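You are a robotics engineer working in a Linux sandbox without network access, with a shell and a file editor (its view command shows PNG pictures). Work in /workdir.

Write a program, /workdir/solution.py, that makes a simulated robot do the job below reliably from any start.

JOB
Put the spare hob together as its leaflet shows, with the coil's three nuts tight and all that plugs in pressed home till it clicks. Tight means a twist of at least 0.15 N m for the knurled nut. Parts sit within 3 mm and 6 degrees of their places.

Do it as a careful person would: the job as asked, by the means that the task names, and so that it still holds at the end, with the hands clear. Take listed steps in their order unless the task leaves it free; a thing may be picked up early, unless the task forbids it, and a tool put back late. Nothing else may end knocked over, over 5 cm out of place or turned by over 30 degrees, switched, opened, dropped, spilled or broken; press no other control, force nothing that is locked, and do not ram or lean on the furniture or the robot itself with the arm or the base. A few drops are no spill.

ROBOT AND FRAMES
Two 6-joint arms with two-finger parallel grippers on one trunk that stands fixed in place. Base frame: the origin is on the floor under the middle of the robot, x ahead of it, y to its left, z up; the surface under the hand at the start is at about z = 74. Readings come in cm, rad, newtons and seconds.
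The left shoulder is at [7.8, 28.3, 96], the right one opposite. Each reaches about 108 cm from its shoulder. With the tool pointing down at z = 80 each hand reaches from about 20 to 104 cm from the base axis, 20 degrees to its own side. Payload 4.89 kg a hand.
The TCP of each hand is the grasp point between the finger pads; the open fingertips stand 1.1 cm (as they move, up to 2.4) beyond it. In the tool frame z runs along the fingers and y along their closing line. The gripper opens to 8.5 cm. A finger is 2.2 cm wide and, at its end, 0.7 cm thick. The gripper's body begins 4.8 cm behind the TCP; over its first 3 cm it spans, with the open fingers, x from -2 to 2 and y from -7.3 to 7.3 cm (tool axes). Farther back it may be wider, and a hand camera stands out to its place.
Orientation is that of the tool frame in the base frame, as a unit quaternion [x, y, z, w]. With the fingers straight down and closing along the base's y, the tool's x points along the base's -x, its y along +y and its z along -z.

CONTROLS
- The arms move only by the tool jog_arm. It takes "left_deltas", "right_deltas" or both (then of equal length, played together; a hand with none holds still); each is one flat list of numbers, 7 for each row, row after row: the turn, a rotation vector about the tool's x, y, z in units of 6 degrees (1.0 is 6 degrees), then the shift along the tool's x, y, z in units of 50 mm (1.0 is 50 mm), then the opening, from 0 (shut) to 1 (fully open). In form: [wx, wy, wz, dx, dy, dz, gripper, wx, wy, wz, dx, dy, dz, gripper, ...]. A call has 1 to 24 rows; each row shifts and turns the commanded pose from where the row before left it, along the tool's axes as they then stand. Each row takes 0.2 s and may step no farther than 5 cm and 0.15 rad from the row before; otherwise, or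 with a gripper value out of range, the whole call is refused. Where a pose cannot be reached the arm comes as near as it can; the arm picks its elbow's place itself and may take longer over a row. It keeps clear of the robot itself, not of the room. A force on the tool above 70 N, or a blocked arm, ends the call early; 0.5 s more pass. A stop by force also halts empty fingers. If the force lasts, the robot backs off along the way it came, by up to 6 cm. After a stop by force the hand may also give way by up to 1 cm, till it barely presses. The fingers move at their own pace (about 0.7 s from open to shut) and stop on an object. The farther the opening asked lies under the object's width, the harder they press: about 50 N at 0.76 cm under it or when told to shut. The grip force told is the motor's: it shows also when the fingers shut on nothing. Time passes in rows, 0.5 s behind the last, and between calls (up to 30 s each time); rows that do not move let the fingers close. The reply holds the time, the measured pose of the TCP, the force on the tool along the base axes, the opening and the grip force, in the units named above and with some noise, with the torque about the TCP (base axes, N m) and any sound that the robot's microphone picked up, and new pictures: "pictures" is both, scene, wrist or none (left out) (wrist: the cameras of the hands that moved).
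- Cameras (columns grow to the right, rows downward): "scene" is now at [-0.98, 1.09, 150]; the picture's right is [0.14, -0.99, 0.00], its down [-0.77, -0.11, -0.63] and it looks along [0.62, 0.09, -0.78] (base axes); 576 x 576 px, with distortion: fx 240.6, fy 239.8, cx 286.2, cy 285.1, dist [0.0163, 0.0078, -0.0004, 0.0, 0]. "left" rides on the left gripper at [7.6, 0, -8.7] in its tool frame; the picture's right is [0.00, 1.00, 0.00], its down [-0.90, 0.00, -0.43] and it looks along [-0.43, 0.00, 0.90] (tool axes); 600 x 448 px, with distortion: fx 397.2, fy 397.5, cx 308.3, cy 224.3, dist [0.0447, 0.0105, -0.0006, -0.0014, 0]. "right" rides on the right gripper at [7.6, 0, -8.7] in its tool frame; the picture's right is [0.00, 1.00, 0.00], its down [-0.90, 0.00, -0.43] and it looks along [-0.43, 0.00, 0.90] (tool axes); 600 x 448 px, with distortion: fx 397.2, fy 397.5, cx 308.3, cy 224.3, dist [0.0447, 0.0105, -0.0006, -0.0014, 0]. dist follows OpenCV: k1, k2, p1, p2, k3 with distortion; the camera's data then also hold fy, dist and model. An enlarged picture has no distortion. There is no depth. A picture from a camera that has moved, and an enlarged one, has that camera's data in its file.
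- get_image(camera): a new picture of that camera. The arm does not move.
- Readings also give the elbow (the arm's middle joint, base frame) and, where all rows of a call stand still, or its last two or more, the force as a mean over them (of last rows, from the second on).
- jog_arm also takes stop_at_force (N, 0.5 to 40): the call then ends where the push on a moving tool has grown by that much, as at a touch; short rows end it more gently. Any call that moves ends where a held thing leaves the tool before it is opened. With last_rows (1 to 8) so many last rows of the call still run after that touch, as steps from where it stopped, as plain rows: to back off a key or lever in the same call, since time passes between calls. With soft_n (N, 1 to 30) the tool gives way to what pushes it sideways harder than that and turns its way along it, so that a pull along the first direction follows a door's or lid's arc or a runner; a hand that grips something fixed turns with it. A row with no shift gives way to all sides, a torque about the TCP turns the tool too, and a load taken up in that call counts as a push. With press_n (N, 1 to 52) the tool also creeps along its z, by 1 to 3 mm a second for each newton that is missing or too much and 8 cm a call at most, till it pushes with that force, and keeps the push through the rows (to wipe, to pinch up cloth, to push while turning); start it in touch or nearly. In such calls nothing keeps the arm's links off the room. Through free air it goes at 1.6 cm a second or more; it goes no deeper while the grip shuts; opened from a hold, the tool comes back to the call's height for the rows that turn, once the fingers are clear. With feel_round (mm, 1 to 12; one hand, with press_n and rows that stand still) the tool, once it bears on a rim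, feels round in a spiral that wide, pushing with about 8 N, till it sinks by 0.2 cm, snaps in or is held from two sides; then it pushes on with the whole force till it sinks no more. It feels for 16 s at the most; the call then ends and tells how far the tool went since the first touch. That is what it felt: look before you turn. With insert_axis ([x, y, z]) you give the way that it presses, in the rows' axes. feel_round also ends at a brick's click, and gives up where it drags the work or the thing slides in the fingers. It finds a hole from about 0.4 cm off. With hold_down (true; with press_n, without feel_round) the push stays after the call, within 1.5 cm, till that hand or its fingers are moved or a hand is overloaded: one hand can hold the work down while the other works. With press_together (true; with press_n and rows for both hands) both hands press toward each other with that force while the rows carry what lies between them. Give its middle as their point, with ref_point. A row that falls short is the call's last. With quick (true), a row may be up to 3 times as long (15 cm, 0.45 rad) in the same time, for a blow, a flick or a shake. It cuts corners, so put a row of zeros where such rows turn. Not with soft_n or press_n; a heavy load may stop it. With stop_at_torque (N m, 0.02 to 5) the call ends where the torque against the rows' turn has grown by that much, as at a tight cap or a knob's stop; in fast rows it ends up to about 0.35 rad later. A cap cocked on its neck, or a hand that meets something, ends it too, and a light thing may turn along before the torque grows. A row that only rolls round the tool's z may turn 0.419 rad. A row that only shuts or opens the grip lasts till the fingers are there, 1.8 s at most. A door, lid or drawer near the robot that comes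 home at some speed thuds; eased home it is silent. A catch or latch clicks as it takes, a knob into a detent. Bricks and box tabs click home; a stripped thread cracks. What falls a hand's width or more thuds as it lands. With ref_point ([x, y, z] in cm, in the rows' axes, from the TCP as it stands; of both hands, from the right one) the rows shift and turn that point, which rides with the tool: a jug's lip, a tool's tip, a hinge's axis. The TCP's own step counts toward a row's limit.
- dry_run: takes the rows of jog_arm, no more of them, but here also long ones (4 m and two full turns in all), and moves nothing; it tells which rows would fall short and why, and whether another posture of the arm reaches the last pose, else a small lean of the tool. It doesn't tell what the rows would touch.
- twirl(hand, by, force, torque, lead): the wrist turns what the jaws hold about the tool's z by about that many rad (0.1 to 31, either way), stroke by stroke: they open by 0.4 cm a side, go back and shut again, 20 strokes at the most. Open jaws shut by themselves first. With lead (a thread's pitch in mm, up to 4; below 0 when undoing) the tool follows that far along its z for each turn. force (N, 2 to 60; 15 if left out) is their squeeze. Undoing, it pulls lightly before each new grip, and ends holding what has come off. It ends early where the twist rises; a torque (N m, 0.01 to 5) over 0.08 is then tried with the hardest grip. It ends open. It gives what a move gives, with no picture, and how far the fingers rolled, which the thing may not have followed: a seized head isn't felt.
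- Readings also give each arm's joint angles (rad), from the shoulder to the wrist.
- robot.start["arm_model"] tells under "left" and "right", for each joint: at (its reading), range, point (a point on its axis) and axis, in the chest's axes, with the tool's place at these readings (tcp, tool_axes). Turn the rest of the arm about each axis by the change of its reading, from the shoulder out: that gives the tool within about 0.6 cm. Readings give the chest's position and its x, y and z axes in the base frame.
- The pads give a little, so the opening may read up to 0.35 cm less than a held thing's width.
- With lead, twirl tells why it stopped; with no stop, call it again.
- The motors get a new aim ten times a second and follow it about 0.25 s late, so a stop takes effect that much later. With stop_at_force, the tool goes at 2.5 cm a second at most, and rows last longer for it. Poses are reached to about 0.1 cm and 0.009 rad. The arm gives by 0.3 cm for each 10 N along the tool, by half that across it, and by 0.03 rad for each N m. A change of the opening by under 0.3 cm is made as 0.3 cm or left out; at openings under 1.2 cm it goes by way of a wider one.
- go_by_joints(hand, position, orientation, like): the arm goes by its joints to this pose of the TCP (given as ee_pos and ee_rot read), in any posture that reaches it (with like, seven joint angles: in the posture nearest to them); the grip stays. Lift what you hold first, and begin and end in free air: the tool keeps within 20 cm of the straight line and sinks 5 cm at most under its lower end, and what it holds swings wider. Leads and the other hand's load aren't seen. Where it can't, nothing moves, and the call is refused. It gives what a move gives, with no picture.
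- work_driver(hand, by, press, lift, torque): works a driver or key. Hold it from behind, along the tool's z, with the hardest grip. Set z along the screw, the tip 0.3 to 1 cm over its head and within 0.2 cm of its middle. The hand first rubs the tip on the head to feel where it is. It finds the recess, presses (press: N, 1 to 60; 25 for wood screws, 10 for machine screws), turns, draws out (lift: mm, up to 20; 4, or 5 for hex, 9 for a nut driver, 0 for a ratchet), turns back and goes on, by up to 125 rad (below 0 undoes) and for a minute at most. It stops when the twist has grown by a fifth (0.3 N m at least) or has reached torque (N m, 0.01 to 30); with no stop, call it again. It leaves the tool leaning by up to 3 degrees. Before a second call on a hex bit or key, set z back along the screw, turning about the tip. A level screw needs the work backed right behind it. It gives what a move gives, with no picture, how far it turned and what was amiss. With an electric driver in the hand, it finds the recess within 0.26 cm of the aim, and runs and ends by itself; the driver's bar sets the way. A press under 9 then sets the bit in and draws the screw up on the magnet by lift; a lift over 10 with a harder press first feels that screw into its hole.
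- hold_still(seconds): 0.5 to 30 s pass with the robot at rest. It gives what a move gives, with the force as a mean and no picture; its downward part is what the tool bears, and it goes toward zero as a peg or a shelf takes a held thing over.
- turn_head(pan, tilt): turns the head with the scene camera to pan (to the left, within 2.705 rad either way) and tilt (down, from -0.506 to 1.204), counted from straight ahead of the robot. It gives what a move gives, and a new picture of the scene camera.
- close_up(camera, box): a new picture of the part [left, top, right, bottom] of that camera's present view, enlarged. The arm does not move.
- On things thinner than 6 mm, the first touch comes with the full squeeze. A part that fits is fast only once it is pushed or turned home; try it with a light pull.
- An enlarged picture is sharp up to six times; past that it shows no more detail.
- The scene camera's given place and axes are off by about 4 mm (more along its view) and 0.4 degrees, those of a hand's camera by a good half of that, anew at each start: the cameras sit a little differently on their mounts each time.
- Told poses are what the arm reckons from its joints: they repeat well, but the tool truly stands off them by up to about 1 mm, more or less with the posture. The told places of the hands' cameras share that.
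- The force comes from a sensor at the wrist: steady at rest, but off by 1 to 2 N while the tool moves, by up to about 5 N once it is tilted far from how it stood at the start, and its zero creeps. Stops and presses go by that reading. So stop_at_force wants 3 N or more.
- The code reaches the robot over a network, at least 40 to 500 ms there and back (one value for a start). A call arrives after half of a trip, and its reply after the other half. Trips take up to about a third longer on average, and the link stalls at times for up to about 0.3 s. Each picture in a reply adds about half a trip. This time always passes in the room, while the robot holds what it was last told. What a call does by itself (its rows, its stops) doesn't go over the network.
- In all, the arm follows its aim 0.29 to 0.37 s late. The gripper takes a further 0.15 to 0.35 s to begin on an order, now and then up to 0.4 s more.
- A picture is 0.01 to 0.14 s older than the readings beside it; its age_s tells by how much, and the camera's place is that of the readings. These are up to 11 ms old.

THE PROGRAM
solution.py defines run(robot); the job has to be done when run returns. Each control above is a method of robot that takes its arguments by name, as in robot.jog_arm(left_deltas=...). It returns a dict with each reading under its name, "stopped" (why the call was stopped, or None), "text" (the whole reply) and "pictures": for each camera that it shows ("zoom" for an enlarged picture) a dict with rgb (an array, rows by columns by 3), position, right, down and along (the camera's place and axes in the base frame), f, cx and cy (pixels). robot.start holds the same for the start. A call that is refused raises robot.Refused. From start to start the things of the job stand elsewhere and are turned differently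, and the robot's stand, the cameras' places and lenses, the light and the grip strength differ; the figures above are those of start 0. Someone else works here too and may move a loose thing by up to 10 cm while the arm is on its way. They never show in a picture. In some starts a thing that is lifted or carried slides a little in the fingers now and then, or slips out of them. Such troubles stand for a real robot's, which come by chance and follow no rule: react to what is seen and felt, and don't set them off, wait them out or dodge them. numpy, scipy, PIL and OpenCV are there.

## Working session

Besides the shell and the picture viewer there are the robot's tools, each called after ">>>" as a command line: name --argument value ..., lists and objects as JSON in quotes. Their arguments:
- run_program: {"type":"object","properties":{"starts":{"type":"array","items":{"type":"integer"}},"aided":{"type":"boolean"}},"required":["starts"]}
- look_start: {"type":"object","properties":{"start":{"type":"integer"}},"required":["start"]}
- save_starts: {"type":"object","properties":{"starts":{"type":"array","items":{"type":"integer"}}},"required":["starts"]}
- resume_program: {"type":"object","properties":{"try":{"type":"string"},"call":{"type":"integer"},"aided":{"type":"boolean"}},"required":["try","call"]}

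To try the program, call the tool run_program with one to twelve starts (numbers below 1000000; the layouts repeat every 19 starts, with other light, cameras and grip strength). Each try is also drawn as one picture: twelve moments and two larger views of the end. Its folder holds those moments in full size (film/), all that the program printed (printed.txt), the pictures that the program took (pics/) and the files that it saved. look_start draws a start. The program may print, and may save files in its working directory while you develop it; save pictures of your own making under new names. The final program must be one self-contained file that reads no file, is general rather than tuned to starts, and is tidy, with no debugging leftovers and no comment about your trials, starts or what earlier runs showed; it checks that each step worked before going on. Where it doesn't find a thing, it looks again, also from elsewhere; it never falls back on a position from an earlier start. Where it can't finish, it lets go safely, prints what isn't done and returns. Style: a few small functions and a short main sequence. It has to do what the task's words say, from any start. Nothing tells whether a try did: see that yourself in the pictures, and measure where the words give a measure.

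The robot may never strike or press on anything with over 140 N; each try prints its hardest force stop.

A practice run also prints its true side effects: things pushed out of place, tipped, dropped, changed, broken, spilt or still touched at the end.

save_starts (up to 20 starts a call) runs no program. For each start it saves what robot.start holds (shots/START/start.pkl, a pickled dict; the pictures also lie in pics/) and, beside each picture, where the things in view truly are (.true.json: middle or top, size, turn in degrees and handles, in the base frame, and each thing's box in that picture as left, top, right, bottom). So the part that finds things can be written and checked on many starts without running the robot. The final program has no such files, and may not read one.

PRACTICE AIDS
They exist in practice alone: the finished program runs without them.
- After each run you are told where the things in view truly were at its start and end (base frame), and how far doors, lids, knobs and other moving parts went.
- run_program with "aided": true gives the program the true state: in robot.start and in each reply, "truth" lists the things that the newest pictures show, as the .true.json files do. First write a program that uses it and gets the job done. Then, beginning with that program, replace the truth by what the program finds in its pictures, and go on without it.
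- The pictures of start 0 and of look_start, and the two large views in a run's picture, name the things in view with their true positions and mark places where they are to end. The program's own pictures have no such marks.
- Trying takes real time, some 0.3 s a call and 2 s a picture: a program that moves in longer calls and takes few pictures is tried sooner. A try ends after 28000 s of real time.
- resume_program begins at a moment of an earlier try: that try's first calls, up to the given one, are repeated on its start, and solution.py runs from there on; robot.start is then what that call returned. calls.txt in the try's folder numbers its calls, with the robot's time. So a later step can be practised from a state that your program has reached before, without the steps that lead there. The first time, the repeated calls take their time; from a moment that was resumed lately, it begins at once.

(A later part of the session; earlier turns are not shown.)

```bash
cd /workdir && cat src/30_hand.py src/35_kinds.py
```

```text
# ---------------------------------------------------------------- the arms

WIDE = 8.5
DOWN = turn(Y * 180)
CAMERA = shift(7.6, 0, -8.7) @ turn(Y * -25.6) @ turn(Z * 90)


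def fingertip(gap):
    """How far the fingertips stand beyond the TCP."""
    return np.sqrt(5.75 ** 2 - (gap / 2 - 0.567) ** 2) - 3.3


def fingers(gap):
    """Pads, their backing and the knuckles, in the tool's axes."""
    tip = fingertip(gap)
    return [box(0, side * (gap / 2 + out), tip - far, tip - near, length, width) for side in (-1, 1)
            for out, far, near, length, width in ((0.35, 3.8, 0, 2.2, 0.7), (1.0, 4, 0.6, 1.4, 0.7),
                                                  (1.5, 7, 4, 2.8, 3.0))]


@functools.lru_cache(None)
def hand_points(width, play, margin):
    """Points round a hand whose fingers move between a width and so much play a side, with a margin."""
    tip, out, wide = fingertip(width), play + margin, 2 * margin + 0.8
    pads = [box(0, side * (width + out + thick) / 2, tip - far, tip - near, length + 2 * margin, out + thick)
            for side in (-1, 1) for thick, far, near, length in ((0.7, 3.8, 0, 2.2), (1.35, 4.3, 0.6, 1.4))]
    spans = np.linspace(width + 2 * out + 6, max(13.2, width + 6) + wide, 5)
    levels = np.linspace(tip - 4.2, -7, 5)
    body = [*(box(0, 0, level - 1.3, level, 2.7 + wide, span) for level, span in zip(levels, spans)),
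            box(0, 0, -9, -4.5, 4 + wide, 8), rod(0, 0, -20, -8, 7.5 + wide),
            box(8.2, 0, -11.9, -7.8, 3.4 + wide, 2.8 + wide), box(-4.2, 0, -12.5, -7.7, 2.4 + wide, 4 + wide)]
    return np.vstack([skin(pads, 0.45), skin(body, 1.3)])


def finger_edges(gap):
    tip, edges = fingertip(gap), []
    for side in (-1, 1):
        for x, ends in ((1.092, [(0.652, 0.46), (0.652, 3.5)]), (1.092, [(0.146, 1.1), (0.146, 3.5)]),
                        (1.092, [(0.1, 0.36), (0.55, 0.36)]), (1.092, [(0.2, 3.768), (0.55, 3.768)]),
                        (-1.092, [(-0.009, 0.8), (-0.009, 3.4)])):
            edges.append(segment(*(np.array([x, side * (gap / 2 + out), tip - back]) for out, back in ends), 0.07))
    return Shape(marks=edges)


def posture(sign, pose):
    """The three wrist joints' places and the last joint's roll for a tool pose; None where it is out of reach."""
    shoulder = np.array([6, 42 * sign, 96])
    last = pose[:3, 3] - 24.18 * pose[:3, 2]
    out = last - shoulder
    if norm(out[:2]) < 25:
        return None
    heading = np.arctan2(out[1], out[0]) + sign * np.arcsin(13.4 / norm(out[:2]))
    across = np.array([-np.sin(heading), np.cos(heading), 0])
    link = np.array([-pose[2, 2] * across[1], pose[2, 2] * across[0], pose[0, 2] * across[1] - pose[1, 2] * across[0]])
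    link /= norm(link)
    middle = last - 10.03 * link
    first = middle + 12.7 * sign * across
    if not 22 < norm(first - shoulder) < 81.2:
        return None
    return np.array([first, middle, last]), np.degrees(np.arctan2(link @ pose[:3, 1], -link @ pose[:3, 0]))


def eyeing(point, distance, yaw, slant):
    """The tool pose whose camera looks at a point, heading along yaw and slanting so far from straight down."""
    return flat(*point, yaw) @ turn(Y * (180 - slant)) @ turn(Z * 90) @ shift(z=-distance) @ inv(CAMERA)


class Hand:
    """One arm with its gripper and its camera."""

    def __init__(self, robot, side, sign):
        self.robot, self.side, self.sign = robot, side, sign
        self.reply, self.opening = robot.start, WIDE
        self.lens = robot.start["pictures"][side]
        self.mount = np.eye(4)
        self.clicked = False

    def reading(self, name):
        return self.reply[f"{self.side}_{name}"]

    @property
    def gap(self):
        return self.reading("finger_gap")

    @property
    def pose(self):
        pose = shift(*self.reading("ee_pos"))
        pose[:3, :3] = Rotation.from_quat(self.reading("ee_rot")).as_matrix()
        return pose

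    def order(self, control, **arguments):
        self.reply = getattr(self.robot, control)(**arguments)
        self.clicked |= bool(re.search("heard:.*(snap|click)", self.reply["text"]))
        if "left the tool" in str(self.reply["stopped"]):
            raise Slip(f"something slipped out of the {self.side} hand")
        return self.reply["stopped"]

    def jog(self, poses, **options):
        """Run through these poses, one to a row. Returns why it stopped early, if it did."""
        steps = [inv(before) @ after for before, after in zip([self.pose] + poses, poses)]
        rows = np.array([[*turn_of(step) / 6, *step[:3, 3] / 5, self.opening / WIDE] for step in steps])
        for first in range(0, len(rows), 24):
            deltas = {f"{self.side}_deltas": rows[first:first + 24].ravel().tolist()}
            if self.order("jog_arm", pictures="none", **deltas, **options):
                return self.reply["stopped"]
        return None

    def way(self, start, end, stride):
        """Poses on a straight line, rolling the way round that the last joint allows."""
        postures = [posture(self.sign, pose) for pose in (start, end)]
        roll, end_roll = [found[1] for found in postures] if all(postures) else (0, 0)
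        swing = turn_of(turn(Z * roll) @ inv(start) @ end @ turn(Z * -end_roll))
        offset = end[:3, 3] - start[:3, 3]
        count = int(max(norm(offset) / stride, (norm(swing) + abs(end_roll - roll)) / min(8, 3 * stride))) + 1
        return [shift(*share * offset) @ start @ turn(Z * -roll) @ turn(share * swing)
                @ turn(Z * (roll + share * (end_roll - roll))) for share in np.arange(1, count + 1) / count]

    def move(self, *targets, stride=4.0, **options):
        poses = []
        for start, end in zip((self.pose,) + targets, targets):
            poses += poses[-1:] + self.way(start, end, stride)
        return self.jog(poses, **options)

    def settle(self, target):
        """Come as near to a pose as the arm can be aimed."""
        for _ in range(3):
            if abs(target[:3, 3] - self.pose[:3, 3]).max() < 0.06 and norm(turn_of(inv(self.pose) @ target)) < 0.35:
                return
            self.move(target, stride=1.0)

    def grip(self, opening):
        self.opening = float(np.clip(opening, 0, WIDE))
        self.jog([self.pose] * 2)

    def look(self, points=None):
        """A picture of the hand's camera, enlarged to these points."""
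        size = np.array(self.lens["rgb"].shape[1::-1])
        low, high = np.zeros(2), size
        if points is not None:
            local = apply(inv(self.pose @ CAMERA), points)
            pixels = [self.lens["cx"], self.lens["cy"]] + self.lens["f"] * local[:, :2] / np.maximum(local[:, 2:], 1)
            low = np.clip(pixels.min(0) - 15, 0, size - 100)
            high = np.clip(pixels.max(0) + 15, low + 100, size)
        picture = self.robot.close_up(camera=self.side, box=[int(edge) for edge in (*low, *high)])["pictures"]["zoom"]
        return View(picture, self.mount, [(self.pose, fingers(self.gap))])

    def calibrate(self):
        """Find how the camera really sits on the hand, from where it sees the fingers."""
        steps = []
        for opening in (4, 6, WIDE):
            self.grip(opening)
            edges = finger_edges(self.gap)
            view = self.look(apply(self.pose, edges.edges[:, :3])).within(self.pose)
            view.screens = []
            seen, _ = search(view, edges, [shift(z=z) for z in np.arange(-0.8, 0.81, 0.1)], 0.8, 0.04)
            seen, score = fit([view], edges, seen, np.array([0.3, 0.3, 0.3, 0.6, 0.6, 0.6]), (0.08, 0.06, 0.05, 0.04))
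            if score > 0.75:
                error = inv(view.pose) @ inv(seen) @ view.pose
                steps.append([*error[:3, 3], *turn_of(error)])
        if steps:
            self.mount = self.mount @ nudged(np.eye(4), np.mean(steps, 0))
        return bool(steps)


# ---------------------------------------------------------------- the hob's parts

def plug(length, width, height, spacing):
    """A block with two pin holes in its underside."""
    return Shape([box(0, 0, 0, height, length, width)], [circle(side * spacing / 2, 0, 0, 0.35) for side in (-1, 1)])


def lug(x, y):
    """The edges of one of the coil's arms, which has its hole at x, y."""
    hole, out = np.array([x, y, 0.43]), np.array([x, y, 0]) / np.hypot(x, y)
    across = np.cross(Z, out)
    sides = [segment(hole + side * across + (6.3 - np.hypot(x, y)) * out, hole + side * across + 0.4 * out, 0.2)
             for side in (-1, 1)]
    return np.vstack([circle(*hole, 0.7, 0.06), *sides])


def on_side(height, depth, angle=90):
    """The pose of a part that has tipped over about its x axis, with its middle at this height."""
    return shift(z=height) @ turn(X * angle) @ shift(z=-depth)


UPRIGHT = np.eye(4)


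class Kind:
    """A sort of part. Its axes stand in the middle of its underside, with x along its length.

    tint: its brightness, red over green and green over blue, as logarithms against the table's.
    colours: those of the patches that give it away in a picture, and size: how wide such a patch is.
    period: the turn about z after which it looks the same (0 for a round part).
    rests: the ways it may lie on the table, upright first.
    """

    def __init__(self, name, shape, tint, colours=(), size=(0, 0), period=0, rests=(UPRIGHT,)):
        self.name, self.shape, self.tint, self.colours, self.size = name, shape, tint, colours, size
        self.period, self.rests = period, rests

    def matches(self, tint, leeway=1.0):
        return (abs(tint - self.tint) < leeway * np.array([0.9, 0.42, 0.65])).all()


POSTS = [(8.3, 0), (-3.8, 7.5), (-3.8, -7.5)]
FRAMES = [(-10.19, 0, 2.15, 10.34), (-0.6, -6, 1.845, 3.243), (2.9, -6, 1.845, 3.243), (0, 0, 1.447, 2.842),
          (0, 6, 3.36, 3.36), (4, 0, 1.838, 2.217), (7.19, -5.6, 2.943, 6.134), (5.8, 6.2, 5.155, 5.155),
          (-4.59, 0, 1.73, 4.54)]
BOARD = 1.1

BASE = Kind("base", Shape(
    [rod(x, y, BOARD, BOARD + 4.25, 0.6) for x, y in POSTS],
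    [rectangle(-1.6, 0, 0.5, 23.8, 20, 0.5), rectangle(-1.6, 0, BOARD + 0.76, 22.5, 18.8, 0.5)],
    [rectangle(x, y, BOARD, length, width) for x, y, length, width in FRAMES],
    [box(-1.6, 0, 0, 0.5, 23.8, 20), box(-1.6, 0, 0, BOARD, 22.5, 18.8), rod(0, 6, BOARD, BOARD + 1.7, 0.9),
     *(box(-4.59, side * 1.475, BOARD, BOARD + 1.09, 1.33, 1.14) for side in (-1, 1)),
     *(box(-1.6 + side * 11.11, 0, 0, BOARD + 0.76, 0.28, 18.8) for side in (-1, 1)),
     *(box(-1.6, side * 9.26, 0, BOARD + 0.76, 22.5, 0.28) for side in (-1, 1))], 0.3), (-1.0, -0.7, 0.5), period=360)
CHOKE = Kind("choke", Shape(
    [rod(0, 0, 0.3, 1.15, 3.0)], [circle(0, 0, 1.4, 2.55), circle(0, 0, 1.4, 1.5)], plain=[rod(0, 0, 0, 1.39, 2.5)]),
    (-1.1, 0.7, 0.9), ["warm"], (2.3, 4.5))
SINK = Kind("heat sink", Shape(
    [box(0, 0, 0, 0.5, 6, 2.8), *(box(0, y, 0.5, 2.4, 3.5, 0.17) for y in np.linspace(-1.315, 1.315, 6))],
    [circle(side * 2.4, 0, 0.5, 0.5) for side in (-1, 1)], pitch=0.2), (-0.2, 0, 0), ["pale", "dark"], (4, 9), 180)
FAN = Kind("fan", Shape(
    [box(0, 0, 0, 1.5, 5, 5)], [circle(0, 0, 1.5, 4.4), circle(0, 0, 1.5, 1.8),
                                *(circle(x, y, 1.5, 0.5) for x in (-2, 2) for y in (-2, 2))]),
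    (-1.3, 0.05, 0), ["dark"], (4.5, 9), 90)
FILTER = Kind("filter", plug(2.6, 1.2, 1.7, 1.4), (-0.5, 0.2, 1.7), ["warm"], (2, 4.5), 180, [UPRIGHT, on_side(0.6, 0.85)])
RELAY = Kind("relay", plug(2.0, 1.6, 1.8, 1.0), (-0.6, -0.5, -0.7), ["blue"], (1.5, 4.5), 180)
CAPACITOR = Kind("capacitor", plug(3.0, 1.6, 2.2, 1.8), (-1.4, 0.1, 0), ["dark"], (2.5, 5.5), 180, [UPRIGHT, on_side(0.8, 1.1)])
CONTROL = Kind("control board", Shape(
    [box(0, 0, 0, 1.2, 10, 1.8), box(0, 0, 1.2, 1.4, 12.4, 3.15), box(-3, 0, 1.4, 4.8, 3.55, 1.95),
     box(4, 0, 1.4, 2.77, 1.6, 1.6), rod(4, 0, 2.77, 6.8, 0.55)], pitch=0.2),
    (-0.7, -0.1, 0.2), ["dark", "pale"], (3, 16), 360, [UPRIGHT, on_side(1.2, 3.45, 100), on_side(1.2, 3.45, -100)])
FUSE = Kind("fuse", Shape([lying_rod(0, 0.32, 3.2, 0.64)], [ends_of(lying_rod(0, 0.32, 2.14, 0.64), 0.08)], pitch=0.08),
            (-0.2, 0, 0), ["pale"], (2.5, 5), 180)
CRADLE = Kind("fuse in its cradle", Shape(
    [box(0, 0, -0.88, -0.68, 4.4, 1.8), lying_rod(0, 0.32, 3.2, 0.64),
     *(box(x, y, -0.68, 0.32, 0.6, 0.53) for x in (-1.2, 1.2) for y in (-0.635, 0.635))],
    plain=[box(x, 0, -0.68, 0, 0.6, 1.78) for x in (-1.2, 1.2)]), (-0.1, 0, 0), ["pale"], (2.5, 7), 180, [shift(z=0.88)])
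SPACER = Kind("spacer", Shape([rod(0, 0, 0, 2.8, 1.6)], [circle(0, 0, z, 0.73) for z in (0, 2.8)]),
              (0, 0, 0), ["pale"], (1.2, 5))
COIL = Kind("coil", Shape(
    [rod(0, 0, 1.15, 1.65, 0.55)],
    [circle(0, 0, 1.15, 2.2, 0.15), circle(0, 0, 1.11, 5.95, 0.3), circle(0, 0, 1.11, 12.17, 0.4),
     *(lug(x - 0.8, y) for x, y in POSTS)],
    plain=[rod(0, 0, 0, 1.1, 12.15), *(rod(x - 0.8, y, 0, 0.42, 2.0) for x, y in POSTS)]),
    (-1.3, 0.8, 0.9), period=360)
NUT = Kind("nut", Shape(
    [rod(0, 0, 0.45, 1.33, 2.14)], [circle(0, 0, 1.4, 0.64, 0.06)], plain=[rod(0, 0, 0, 1.39, 1.3)]),
    (-0.9, 0.45, 1.3), ["warm"], (1.5, 3.5))
RED_CAP = Kind("red cap", Shape([rod(0, 0, 0, 1.12, 1.68)]), (-0.8, 1.2, 0.25), ["warm"], (1.2, 3))
COVER = Kind("cover", Shape(
    [box(10.9, 0, 5.85, 7.3, 2, 20)],
    [rectangle(0, 0, 5.85, 23.8, 20, 0.5), segment(np.array([-6.18, -10, 5.85]), np.array([-6.18, 10, 5.85]), 0.5),
     circle(-8.6, -4, 5.85, 1.1, 0.2), rectangle(-8.6, 3, 5.85, 1.8, 3.2, 0.3),
     *(circle(1.8, 0, 5.85, diameter, 0.5) for diameter in (13.61, 14.49))],
    plain=[box(0, 0, 0, 5.85, 23.8, 20)], pitch=0.5), (-1.3, 0.2, 0.1), period=360)
KNOB = Kind("knob", Shape([rod(0, 0, 0, 1.8, 3.14)]), (-1.3, 0.1, 0), ["dark"], (2.5, 5.5))

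SMALL = [CHOKE, SINK, FAN, FILTER, RELAY, CAPACITOR, CONTROL, CRADLE, FUSE, SPACER, NUT, RED_CAP, KNOB]
LARGE = [BASE, COVER, COIL]
PLUGS = {FILTER: (1.4, 1.7), RELAY: (1.0, 1.8), CAPACITOR: (1.8, 2.2)}


# A hold: the pose of the fingertips in a part's axes, the width between them and the most that it is good for.
DRAG, CARRY, SEAT = range(3)
ROUND, ACROSS, ALONG = range(0, 360, 30), (0, 180), (90, 270)
TIPPED = (-90, -60, -50, -45, -40, 40, 45, 50, 60, 90)


def holds(point, width, yaws, pitches=(0,), use=SEAT):
    return [(flat(*point, yaw) @ DOWN @ turn(Y * pitch), width, use) for yaw in yaws for pitch in pitches]


def slanted(point, width, yaws, pitches=(15, 30), use=CARRY, past=0.5):
    """Holds with the pads' lowest corners just past a point."""
    return [(flat(*point, yaw) @ DOWN @ shift(past * side) @ turn(Y * -pitch * side) @ shift(-1.1 * side), width, use)
            for yaw in yaws for pitch in pitches for side in (-1, 1)]


def round_holds(height, low, width):
    return holds((0, 0, height), width, ROUND) + slanted((0, 0, low), width, ROUND)


def plug_holds(length, width, height):
    return (holds((0, 0, height - 1.2), width, ACROSS) + holds((0, 0, height - 1.2), length, ALONG)
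            + slanted((0, 0, 0.2), width, ACROSS) + holds((0, 0, height / 2), length, ALONG, (-25, 25, *TIPPED), CARRY))


def ridge_holds():
    """Holds on the cover's ridge. Off its middle, or leaning over the glass, they only serve to drag it."""
    found = holds((10.9, 0, 6.05), 2.0, ALONG) + slanted((10.9, 0, 5.98), 2.0, ALONG, (10, 20, 30), SEAT, 1.0)
    for y, lean, yaw in itertools.product((0, -7, 7), (0, 9, 18), ALONG):
        sine = np.sin(np.radians(lean))
        found.append((shift(10.95, y, 5.95 + 2 * sine) @ turn(Y * -lean) @ turn(Z * yaw) @ DOWN, 2 + 0.8 * sine, DRAG))
    return found


HOLDS = {
    BASE: [hold for y in (0, -4, 4) for hold in holds((-12.71, y, BOARD + 0.2), 0.28, ALONG, use=DRAG)],
    CHOKE: round_holds(0.3, 0.2, 3.0),
    SINK: holds((0, 0, 1.0), 2.8, ACROSS) + slanted((0, 0, 0.4), 2.8, ACROSS, (15, 30, 40)),
    FAN: [hold for z in (0.45, 0.85) for hold in holds((0, 0, z), 5.0, ACROSS + ALONG)]
    + slanted((0, 0, 0.2), 5.0, ACROSS + ALONG, past=0.9),
    FILTER: plug_holds(2.6, 1.2, 1.7),
    RELAY: plug_holds(2.0, 1.6, 1.8),
    CAPACITOR: plug_holds(3.0, 1.6, 2.2),
    CONTROL: holds((-3, 0, 2.8), 1.95, ACROSS) + holds((-3, 0, 3.0), 3.55, ALONG, (-100, -80, *TIPPED, 80, 100), CARRY)
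    + holds((-3, 0, 4.8), 3.55, ALONG, (-140, -130, -120, 120, 130, 140), CARRY),
    FUSE: slanted((0, 0, -0.08), 0.64, ACROSS, (30,), SEAT, 0.3),
    SPACER: round_holds(1.3, 1.0, 1.6),
    COIL: holds((0, 0, 0.6), 2.2, ROUND) + slanted((0, 0, 0.53), 2.2, ROUND, (8, 15)),
    NUT: round_holds(0.85, 0.3, 2.14),
    RED_CAP: round_holds(0.3, 0.2, 1.68),
    COVER: ridge_holds(),
    KNOB: round_holds(0.4, 0.2, 3.14),
}
HOLDS[CRADLE] = HOLDS[FUSE]
HOOKS = [flat(12.3 + 0.8 * np.tan(np.radians(pitch)), 0, 6.5) @ turn(Y * (180 - pitch)) @ shift(-1.1) @ turn(Z * roll)
         for pitch in (30, 40) for roll in ACROSS]

# The parts that plug in, and where a fingertip may press on each.
CLICKING = {FILTER: (0, 0, 1.7), RELAY: (0, 0, 1.8), CAPACITOR: (0, 0, 2.2), CONTROL: (1, 0, 1.4), FUSE: (0, 0, 0.64),
            RED_CAP: (0, 0, 1.12), KNOB: (0, 0, 1.8)}

# The leaflet: each part's x, y, height and turn on the circuit board, in the order of the steps.
STEPS = [(CHOKE, 0, 6, 0, 0), (SINK, 7.19, -5.6, 0, 90), (FAN, 5.8, 6.2, 0, 0),
         (FILTER, 0, 0, 0, 90), (RELAY, 4, 0, 0, 90), (CAPACITOR, -0.6, -6, 0, 90), (CAPACITOR, 2.9, -6, 0, 90),
         (CONTROL, -10.19, 0, 0, -90), (FUSE, -4.59, 0, 1.09, 90),
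         *((SPACER, x, y, 0, 0) for x, y in POSTS), (COIL, 0.8, 0, 2.8, 0), *((NUT, x, y, 3.22, 0) for x, y in POSTS),
         (RED_CAP, 0.8, 0, 3.95, 0), (COVER, -1.6, 0, -0.65, 0), (KNOB, -10.19, -4, 5.3, 0)]
```

```bash
cd /workdir && cat src/40_room.py src/50_plan.py
```

```text
# ---------------------------------------------------------------- the table and what lies on it

CELL = 0.2
SURE = 0.75
CORNER = np.array([0.0, -80.0])
CELLS = np.moveaxis(np.mgrid[:650, :900], 0, -1) * CELL + CORNER


def disc(radius):
    return cv2.getStructuringElement(cv2.MORPH_ELLIPSE, (2 * round(radius) + 1,) * 2)


def cells_of(points):
    i, j = np.round((points[..., :2] - CORNER) / CELL).astype(int).T
    return np.clip(i, 0, len(CELLS) - 1), np.clip(j, 0, len(CELLS[0]) - 1)


def distances(mask):
    """For each cell of a mask, how far (cm) it is from the nearest cell outside it."""
    return CELL * cv2.distanceTransform(np.uint8(mask), cv2.DIST_L2, 5)


def paint(image, points, value):
    """Fill the outline round some points, given as column and row."""
    cv2.fillConvexPoly(image, cv2.convexHull(np.round(points * 8).astype(np.int32)), value, shift=3)


def colour_masks(view):
    """Where a picture shows the bare table, the tints against it, and where things of each colour are."""
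    slope = np.sqrt(sum(part ** 2 for part in np.gradient(view.tones(1.4), axis=(0, 1))).sum(2))
    smooth = cv2.morphologyEx(np.uint8(slope < 0.04), cv2.MORPH_OPEN, np.ones((5, 5)))

    def brightest(mask):
        labels = cv2.connectedComponents(np.uint8(mask), connectivity=4)[1]
        return labels == 1 + np.bincount(labels.ravel(), (view.rgb.min(2) ** 2).ravel(), 2)[1:].argmax()

    logs = np.log((cv2.GaussianBlur(view.rgb, (0, 0), 1.2) + 2) / (np.median(view.rgb[brightest(smooth)], 0) + 2))
    light, warmth = logs.mean(2), logs[..., 0] - logs[..., 2]
    hue = norm(logs - light[..., None], axis=2)
    plain = (smooth > 0) & (hue < 0.11) & (light > -0.6)
    return brightest(plain), np.dstack([light, -np.diff(logs)]), {
        "blue": warmth < -0.5, "warm": warmth > 0.5, "dark": (light < -0.5) & (hue < 0.25), "pale": ~plain}


def patches(view, mask, tints, level):
    """The middle, the width (cm) and the tint of each patch of a mask."""
    mask = cv2.morphologyEx(np.uint8(mask), cv2.MORPH_OPEN, np.ones((3, 3)))
    for outline in cv2.findContours(mask, cv2.RETR_LIST, cv2.CHAIN_APPROX_SIMPLE)[0]:
        pixel, radius = cv2.minEnclosingCircle(outline)
        if cv2.contourArea(outline, True) < -20:
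            middle = view.ground(pixel, level + 0.9)
            inside = cv2.drawContours(np.zeros_like(mask), [outline], 0, 1, cv2.FILLED) & mask
            yield middle, 2 * radius / view.scale(middle), np.median(tints[inside > 0], 0)


def silhouette(view, hulls, margin):
    """Where a picture shows some solids, with a margin (cm) round them."""
    mask = np.zeros(view.rgb.shape[:2], np.uint8)
    for hull in hulls:
        paint(mask, np.clip(view.project(hull), -3000, 3000), 1)
    return cv2.dilate(mask, disc(min(margin * view.scale(hulls[0][0]), 30))) > 0


def locate(view, kind, rests, point, radius):
    """The pose in which a part of this kind, lying near a point in one of these ways, best fits a picture."""
    shape, best = kind.shape, (shift(*point), 0.0)
    step = max(0.1, shape.radius / 30, radius / 40)
    for rest in rests:
        upright = rest[2, 2] > 0.99
        yaws = np.arange(0, (kind.period if upright else 360) or 1, min(15, 100 * step / shape.radius))
        centred = shift(*-apply(rest, shape.middle)[:2]) @ rest
        pose, score = search(view, shape, [flat(*point[:2], 0, yaw) @ centred for yaw in yaws], radius, step)
        if shape.radius > 8 and score > 0.25:
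            middle = apply(pose, shape.middle)
            yaws = yaw_of(pose) + np.add.outer([0, 90, 120, 180, 240, 270], np.arange(-3, 3.1)).ravel()
            pose, score = search(view, shape, [flat(*middle[:2], 0, yaw) @ centred for yaw in yaws], 2.0, 0.15)
        if score > 0.4:
            best = max(best, fit([view], shape, pose), key=lambda found: found[1])
    return best


def wrong_way_up(view, kind, pose):
    """Whether the end of a plug that a picture shows has pin holes where it should have none, or the reverse."""
    spacing, height = PLUGS[kind]
    eye = apply(inv(pose), view.eye)
    tones, end = view.tones(max(0.8, 0.025 * view.scale(pose[:3, 3]))).mean(2), height * (eye[2] > height / 2)
    rings = [[np.median(sample(tones, view.project(apply(pose, circle(side * spacing / 2, 0, end, size)[None, :, :3]))))
              for size in (0.65, 0.18)] for side in (-1, 1)]
    darker = np.mean([outer - inner for outer, inner in rings])
    log("holes", kind.name, end, darker, eye)
    return abs(eye[2] - end) > 0.15 * norm(eye) and (darker > 0.12) == (end > 0)


class Thing:
    def __init__(self, kind, pose, score=1.0):
        self.kind, self.pose, self.score = kind, pose, score
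        self.seat = None

    @property
    def middle(self):
        return apply(self.pose, self.kind.shape.middle)

    @property
    def credit(self):
        return self.score + 0.05 * np.log(self.kind.shape.radius)

    def hulls(self):
        """Points round each of its solids."""
        return [apply(self.pose, hull) for hull in self.kind.shape.hulls]

    def covers(self, point):
        """Whether its outline, seen from above, takes in a point."""
        outline = cv2.convexHull(np.float32(np.vstack(self.hulls())[:, :2]))
        return cv2.pointPolygonTest(outline, tuple(point[:2]), False) > 0

    def weigh(self, view, tints):
        """Lower its score for what is hidden of it in a picture, and to nothing if the colour there is wrong."""
        share = view.shows(apply(self.pose, self.kind.shape.edges[:, :3])).mean()
        shown = tints[silhouette(view, self.hulls(), 0) & ~np.isnan(tints[..., 0])]
        self.score *= min(1, 0.55 + 0.6 * share) if len(shown) and self.kind.matches(np.median(shown, 0)) else 0
        return self


class Room:
    """The table as far as it has been seen, the wall to its left and the things found on it."""

    def __init__(self):
        self.level, self.wall, self.front = 74.0, 55.0, 30.0
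        self.bare = np.zeros(CELLS.shape[:2], bool)
        self.known = self.bare.copy()
        self.things, self.shunned = [], []
        self.counts = {kind: 1 for kind in SMALL + LARGE} | {CAPACITOR: 2, SPACER: 3, NUT: 3, FUSE: 0}

    def on_table(self, view, mask):
        """A mask of a picture, laid out on the table's cells."""
        points = np.dstack([CELLS, np.full(self.bare.shape, self.level)])
        pixels = view.project(points)
        inside = ((pixels >= 0) & (pixels <= view.size - 1)).all(2) & (norm(points - view.eye, axis=2) < 70)
        return inside & (sample(np.float32(mask), pixels) > 0.5)

    def note(self, view, bare):
        """Add the bare table that a picture shows."""
        self.bare |= self.on_table(view, bare)
        rows, columns = self.bare.sum(1), np.flatnonzero(self.bare.sum(0) > 25)
        if len(columns):
            self.front = CELLS[np.argmax(rows[6:] - rows[:-6]) + 3, 0, 0]
            runs = np.split(columns, np.flatnonzero(np.diff(columns) > 1) + 1)
            self.wall = CELLS[0, runs[np.argmax([run[0] < 600 and run[-1] for run in runs])][-1], 1] + 0.3

    def near_table(self, point):
        i, j = cells_of(point)
        return self.front + 1 < point[0] and point[1] < self.wall and self.bare[i - 20:i + 20, j - 20:j + 20].any()

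    def inspect(self, hand):
        """Take a picture from where the hand is, and add the things in it that are not known yet."""
        view = hand.look()
        bare, tints, colours = colour_masks(view)
        hidden = silhouette(view, [apply(hand.pose, hull) for hull in Shape(fingers(hand.gap)).hulls], 0.15)
        tints[hidden] = np.nan
        self.note(view, bare)
        self.things = [thing for thing in self.things if thing.seat is not None or not view.shows(thing.middle[None])[0]
                       or bare[silhouette(view, thing.hulls(), 0)].mean() < 0.7]
        for kind in filter(self.lacks, LARGE):
            point = view.ground(view.size * [0.5, 0.4], self.level + kind.shape.middle[2])
            self.add(Thing(kind, *locate(view, kind, [shift(z=self.level)], point, 20)).weigh(view, tints))
        for colour, mask in colours.items():
            for middle, width, tint in patches(view, mask & ~hidden, tints, self.level):
                kinds = [kind for kind in filter(self.lacks, SMALL) if colour in kind.colours
                         and kind.size[0] < width < kind.size[1] and kind.matches(tint, 1.3)]
                if kinds and self.near_table(middle) and not self.explains(view, middle):
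                    self.add(max((thing.weigh(view, tints) for thing in self.guesses(hand, kinds, middle)),
                                 key=lambda thing: thing.credit))
        for thing in self.things:
            self.known |= self.on_table(view, silhouette(view, thing.hulls(), 1.0))

    def lacks(self, kind):
        return sum(thing.kind is kind and thing.score > SURE for thing in self.things) < self.counts[kind]

    def explains(self, view, point):
        column, row = np.clip(view.project(point), 0, view.size - 1).astype(int)
        return any(thing.score > SURE and norm(thing.middle[:2] - point[:2]) < thing.kind.shape.radius + 8
                   and silhouette(view, thing.hulls(), 0.4)[row, column] for thing in self.things)

    def guesses(self, hand, kinds, middle):
        """Enlarge a patch and fit each of these kinds to it."""
        for large in {kind is CONTROL for kind in kinds}:
            group = [kind for kind in kinds if (kind is CONTROL) == large]
            reach = max(kind.shape.radius for kind in group) + 1 + 2 * large
            view = hand.look(middle + reach * np.vstack([np.eye(3), -np.eye(3)]) * [1, 1, 0.3])
            for kind in group:
                rests = [shift(z=self.level) @ rest for rest in kind.rests]
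                yield Thing(kind, *locate(view, kind, rests, middle, 4.5 if large else 1.3))

    def add(self, thing):
        """Take a thing in, unless one that fits better is in its place."""
        if thing.score > 0.6:
            rivals = [other for other in self.things if other.covers(thing.middle) or thing.covers(other.middle)
                      or other.kind is thing.kind in LARGE]
            if all(thing.credit > other.credit for other in rivals):
                self.things = [other for other in self.things if other not in rivals] + [thing]

    def heights(self, without=()):
        """How high things stand on each cell. Whatever is not known is taken to be the higher the wider it is."""
        free = cv2.morphologyEx(np.uint8(self.bare | self.known), cv2.MORPH_CLOSE, disc(4))
        free = cv2.morphologyEx(free, cv2.MORPH_OPEN, disc(7)) | (CELLS[..., 0] < self.front + 2)
        clutter = (1 - free) * np.minimum(1.5 + 2 * distances(1 - free), 30) + 200 * (CELLS[..., 1] > self.wall)
        tops = np.zeros_like(clutter, np.float32)
        hulls = [hull for thing in self.things if thing not in without for hull in thing.hulls()]
        for hull in sorted(hulls, key=lambda points: points[:, 2].max()):
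            paint(tops, (hull[:, 1::-1] - CORNER[::-1]) / CELL, hull[:, 2].max() - self.level)
        return self.level + np.maximum(tops, clutter)


# ---------------------------------------------------------------- planning

BALL = np.array([way for way in itertools.product((-1, 0, 1), repeat=3) if any(way)], float)
BALL /= norm(BALL, axis=1)[:, None]
PARKS = {1: flat(34, 38, 108) @ DOWN, -1: flat(34, -45, 108) @ DOWN}
LEEWAYS = [(0.6, 0.5), (0.35, 0.15)]


def above(heights, points):
    return (points[:, 2] > heights[cells_of(points)]).all()


def clear(heights, hand, tool, points, spare=1.2):
    """Whether the arm reaches a tool pose with its wrist and these points (in the tool's axes) in free air."""
    arm = posture(hand.sign, tool)
    if not arm:
        return False
    apart = norm((np.vstack([arm[0], tool[:3, 3]]) - PARKS[-hand.sign][:3, 3])[:, :2], axis=1).min()
    wrist = (arm[0][:, None] + (6.3 + spare) * BALL).reshape(-1, 3)
    return apart > 20 + 4 * spare and above(heights, wrist) and above(heights, apply(tool, points))


def hover(tool):
    """From where a hand looks at a thing before it takes it."""
    return shift(z=2) @ tool @ shift(z=-3)


def dragged_through(start, end):
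    """Poses of a thing that slides over the table."""
    step = np.r_[end[:3, 3] - start[:3, 3], turn_of(end @ inv(start))]
    count = int(max(norm(step[:3]) / 0.6, norm(step[3:]) / 2.5)) + 1
    return [nudged(start, step * share) for share in np.arange(1, count + 1) / count]


Move = collections.namedtuple("Move", "hand thing grip width play target use")


class Planner:
    """Finds how to bring one thing to a goal: in one move, or by way of free spots on the table."""

    def __init__(self, room, hands, thing, without=()):
        self.room, self.hands, self.thing = room, hands, thing
        self.heights = room.heights([thing, *without])
        self.taken = (self.heights > room.level + 0.1) | (CELLS[..., 0] < room.front + 4)
        self.space = distances(~self.taken)
        self.tried = {}

    def fits(self, hand, tool, width, leeway):
        key = (hand.sign, tool.tobytes(), width, leeway)
        if key not in self.tried:
            arm = tilt_of(tool) < 62 and tool[2, 2] < 0 and posture(hand.sign, shift(z=5) @ tool)
            self.tried[key] = bool(arm and abs(arm[1]) < 160 and not any(alike(tool, other) for other in self.room.shunned)
                                   and clear(self.heights, hand, tool, hand_points(width, *leeway)))
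        return self.tried[key]

    def grips(self, start, end, least):
        """Tool poses in the thing's axes, with the fingertips off the table in both poses; the plainest first."""
        found = []
        for tips, width, use in HOLDS[self.thing.kind]:
            for pose in (start, end):
                lowest = apply(pose @ tips, [[1.1, 0, 0], [-1.1, 0, 0]])[:, 2].min()
                tips = inv(pose) @ shift(z=max(0, self.room.level + 0.17 - lowest)) @ pose @ tips
            tilt = max(tilt_of(pose @ tips) for pose in (start, end))
            if tilt < 62 and use >= least:
                cost = round(tilt) + 40 * (use == DRAG) + abs(yaw_of(start @ tips)) / 100
                found.append((cost, tips @ shift(z=-fingertip(width)), width, use))
        return [entry[1:] for entry in sorted(found, key=lambda entry: entry[0])]

    def moves(self, start, targets, seating):
        """Single moves from a pose to any of some targets, which all rest in the same way."""
        grips = self.grips(start, targets[0], SEAT if seating else DRAG)
        for leeway, hand, (grip, width, use) in itertools.product(LEEWAYS, self.hands, grips):
            if not all(self.fits(hand, tool, width, leeway) for tool in (start @ grip, hover(start @ grip))):
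                continue
            for target in sorted(targets, key=lambda pose: abs(yaw_of(pose @ grip))) if seating else targets:
                if self.fits(hand, target @ grip, width, leeway) and (use > DRAG or all(
                        self.has_room(pose, 0) and self.fits(hand, pose @ grip, width, leeway)
                        for pose in dragged_through(start, target))):
                    yield Move(hand, self.thing, grip, width, leeway[0], target, SEAT if seating else min(use, CARRY))

    def hooked(self):
        """A short pull on the cover, with the open fingers behind its ridge."""
        start = self.thing.pose
        for hand, tips, side in itertools.product(self.hands, HOOKS, (0, -0.8, 0.8)):
            grip, target = tips @ shift(z=-fingertip(WIDE)), start @ shift(-2.4, side)
            if self.has_room(target, 0) and self.fits(hand, start @ grip, WIDE, (0, 0.15)):
                return Move(hand, self.thing, grip, WIDE, 0, target, DRAG)
        return None

    def has_room(self, pose, margin):
        return (self.space[cells_of(apply(pose, self.thing.kind.shape.skin))] > margin).all()

    def spots(self, rest, avoid=None):
        """Poses on free parts of the table: near where it is for the cover, before the robot for a smaller thing."""
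        shape, large = self.thing.kind.shape, self.thing.kind is COVER
        points, space = CELLS[::10, ::10].reshape(-1, 2), self.space[::10, ::10].ravel()
        near = self.thing.middle[:2] if large else [max(self.room.front + 14, 50), 8]
        cost = norm(points - near, axis=1) - (0.5 if large else 3) * np.minimum(space, shape.radius + 9)
        centred, chosen, poses = shift(*-apply(rest, shape.middle)[:2], self.room.level) @ rest, [], []
        for index in np.argsort(cost):
            point = points[index]
            if space[index] > 0.7 * shape.radius and (large or all(norm(point - other) > 10 for other in chosen)):
                turned = [flat(*point, 0, yaw) @ centred for yaw in range(0, 360, 15 if large else 45)]
                turned = [pose for pose in turned if self.has_room(pose, 1.0) and (avoid is None or norm(
                    (apply(pose, shape.skin) - avoid.middle)[:, :2], axis=1).min() > avoid.kind.shape.radius + 7)]
                poses += sorted(turned, key=lambda pose: norm(turn_of(pose @ inv(self.thing.pose))))
                chosen += [point] * bool(turned)
                if len(chosen) == (20 if large else 3):
                    break
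        return poses

    def route(self, goals, seating):
        """The first of the fewest moves that bring the thing to one of the goals, or None."""
        kind, start = self.thing.kind, self.thing.pose
        lying = turn(Z * -yaw_of(start)) @ shift(*-start[:2, 3], -self.room.level) @ start
        rests = [] if kind in (BASE, CRADLE) else [UPRIGHT, lying] if start[2, 2] < 0.9 else [UPRIGHT]
        stages = [spots for spots in map(self.spots, rests) if spots]

        def first_move(pose, depth):
            if depth == 0:
                return next(self.moves(pose, goals, seating), None)
            seen = set()
            for move in itertools.chain(*(self.moves(pose, spots, False) for spots in stages[:depth])):
                if id(move.target) not in seen:
                    seen.add(id(move.target))
                    if first_move(move.target, depth - 1):
                        return move
            return None

        return next(filter(None, (first_move(start, depth) for depth in range(3) if goals)), None)


def plan(room, hands, thing, goals, seating, waiting=()):
    """The next move toward a goal. It may be one that takes a neighbour out of the way."""
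    outline = cKDTree(apply(thing.pose, thing.kind.shape.skin)[:, :2])
    loose = sorted((other for other in room.things if other.seat is None and other not in (thing, *waiting)
                    and other.kind not in (BASE, CRADLE)),
                   key=lambda other: outline.query(apply(other.pose, other.kind.shape.skin)[:, :2])[0].min())
    for count in range(min(len(loose), 4) + 1):
        planner = Planner(room, hands, thing, loose[:count])
        move = planner.route(goals, seating) or thing.kind is COVER and planner.hooked()
        if move and count:
            spots = Planner(room, hands, loose[count - 1]).spots(UPRIGHT, thing)
            return plan(room, hands, loose[count - 1], spots, False, (thing, *waiting))
        if move:
            return move
    raise Trouble(f"the hands cannot get the {thing.kind.name} to its place")


def seats(base, step):
    """The poses in which a step's part may go onto the base."""
    kind, x, y, height, yaw = step
    return [base @ flat(x, y, BOARD + height, yaw + more) for more in range(0, 360, kind.period or 30)]


def beyond_reach(base):
    """How much nearer the base has to come for the left hand to hold the cover over it."""
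    x, y, _ = apply(base, [9.3, 0, 0])
    return x - 6 - np.sqrt(89.3 ** 2 - (y - 42) ** 2)
```

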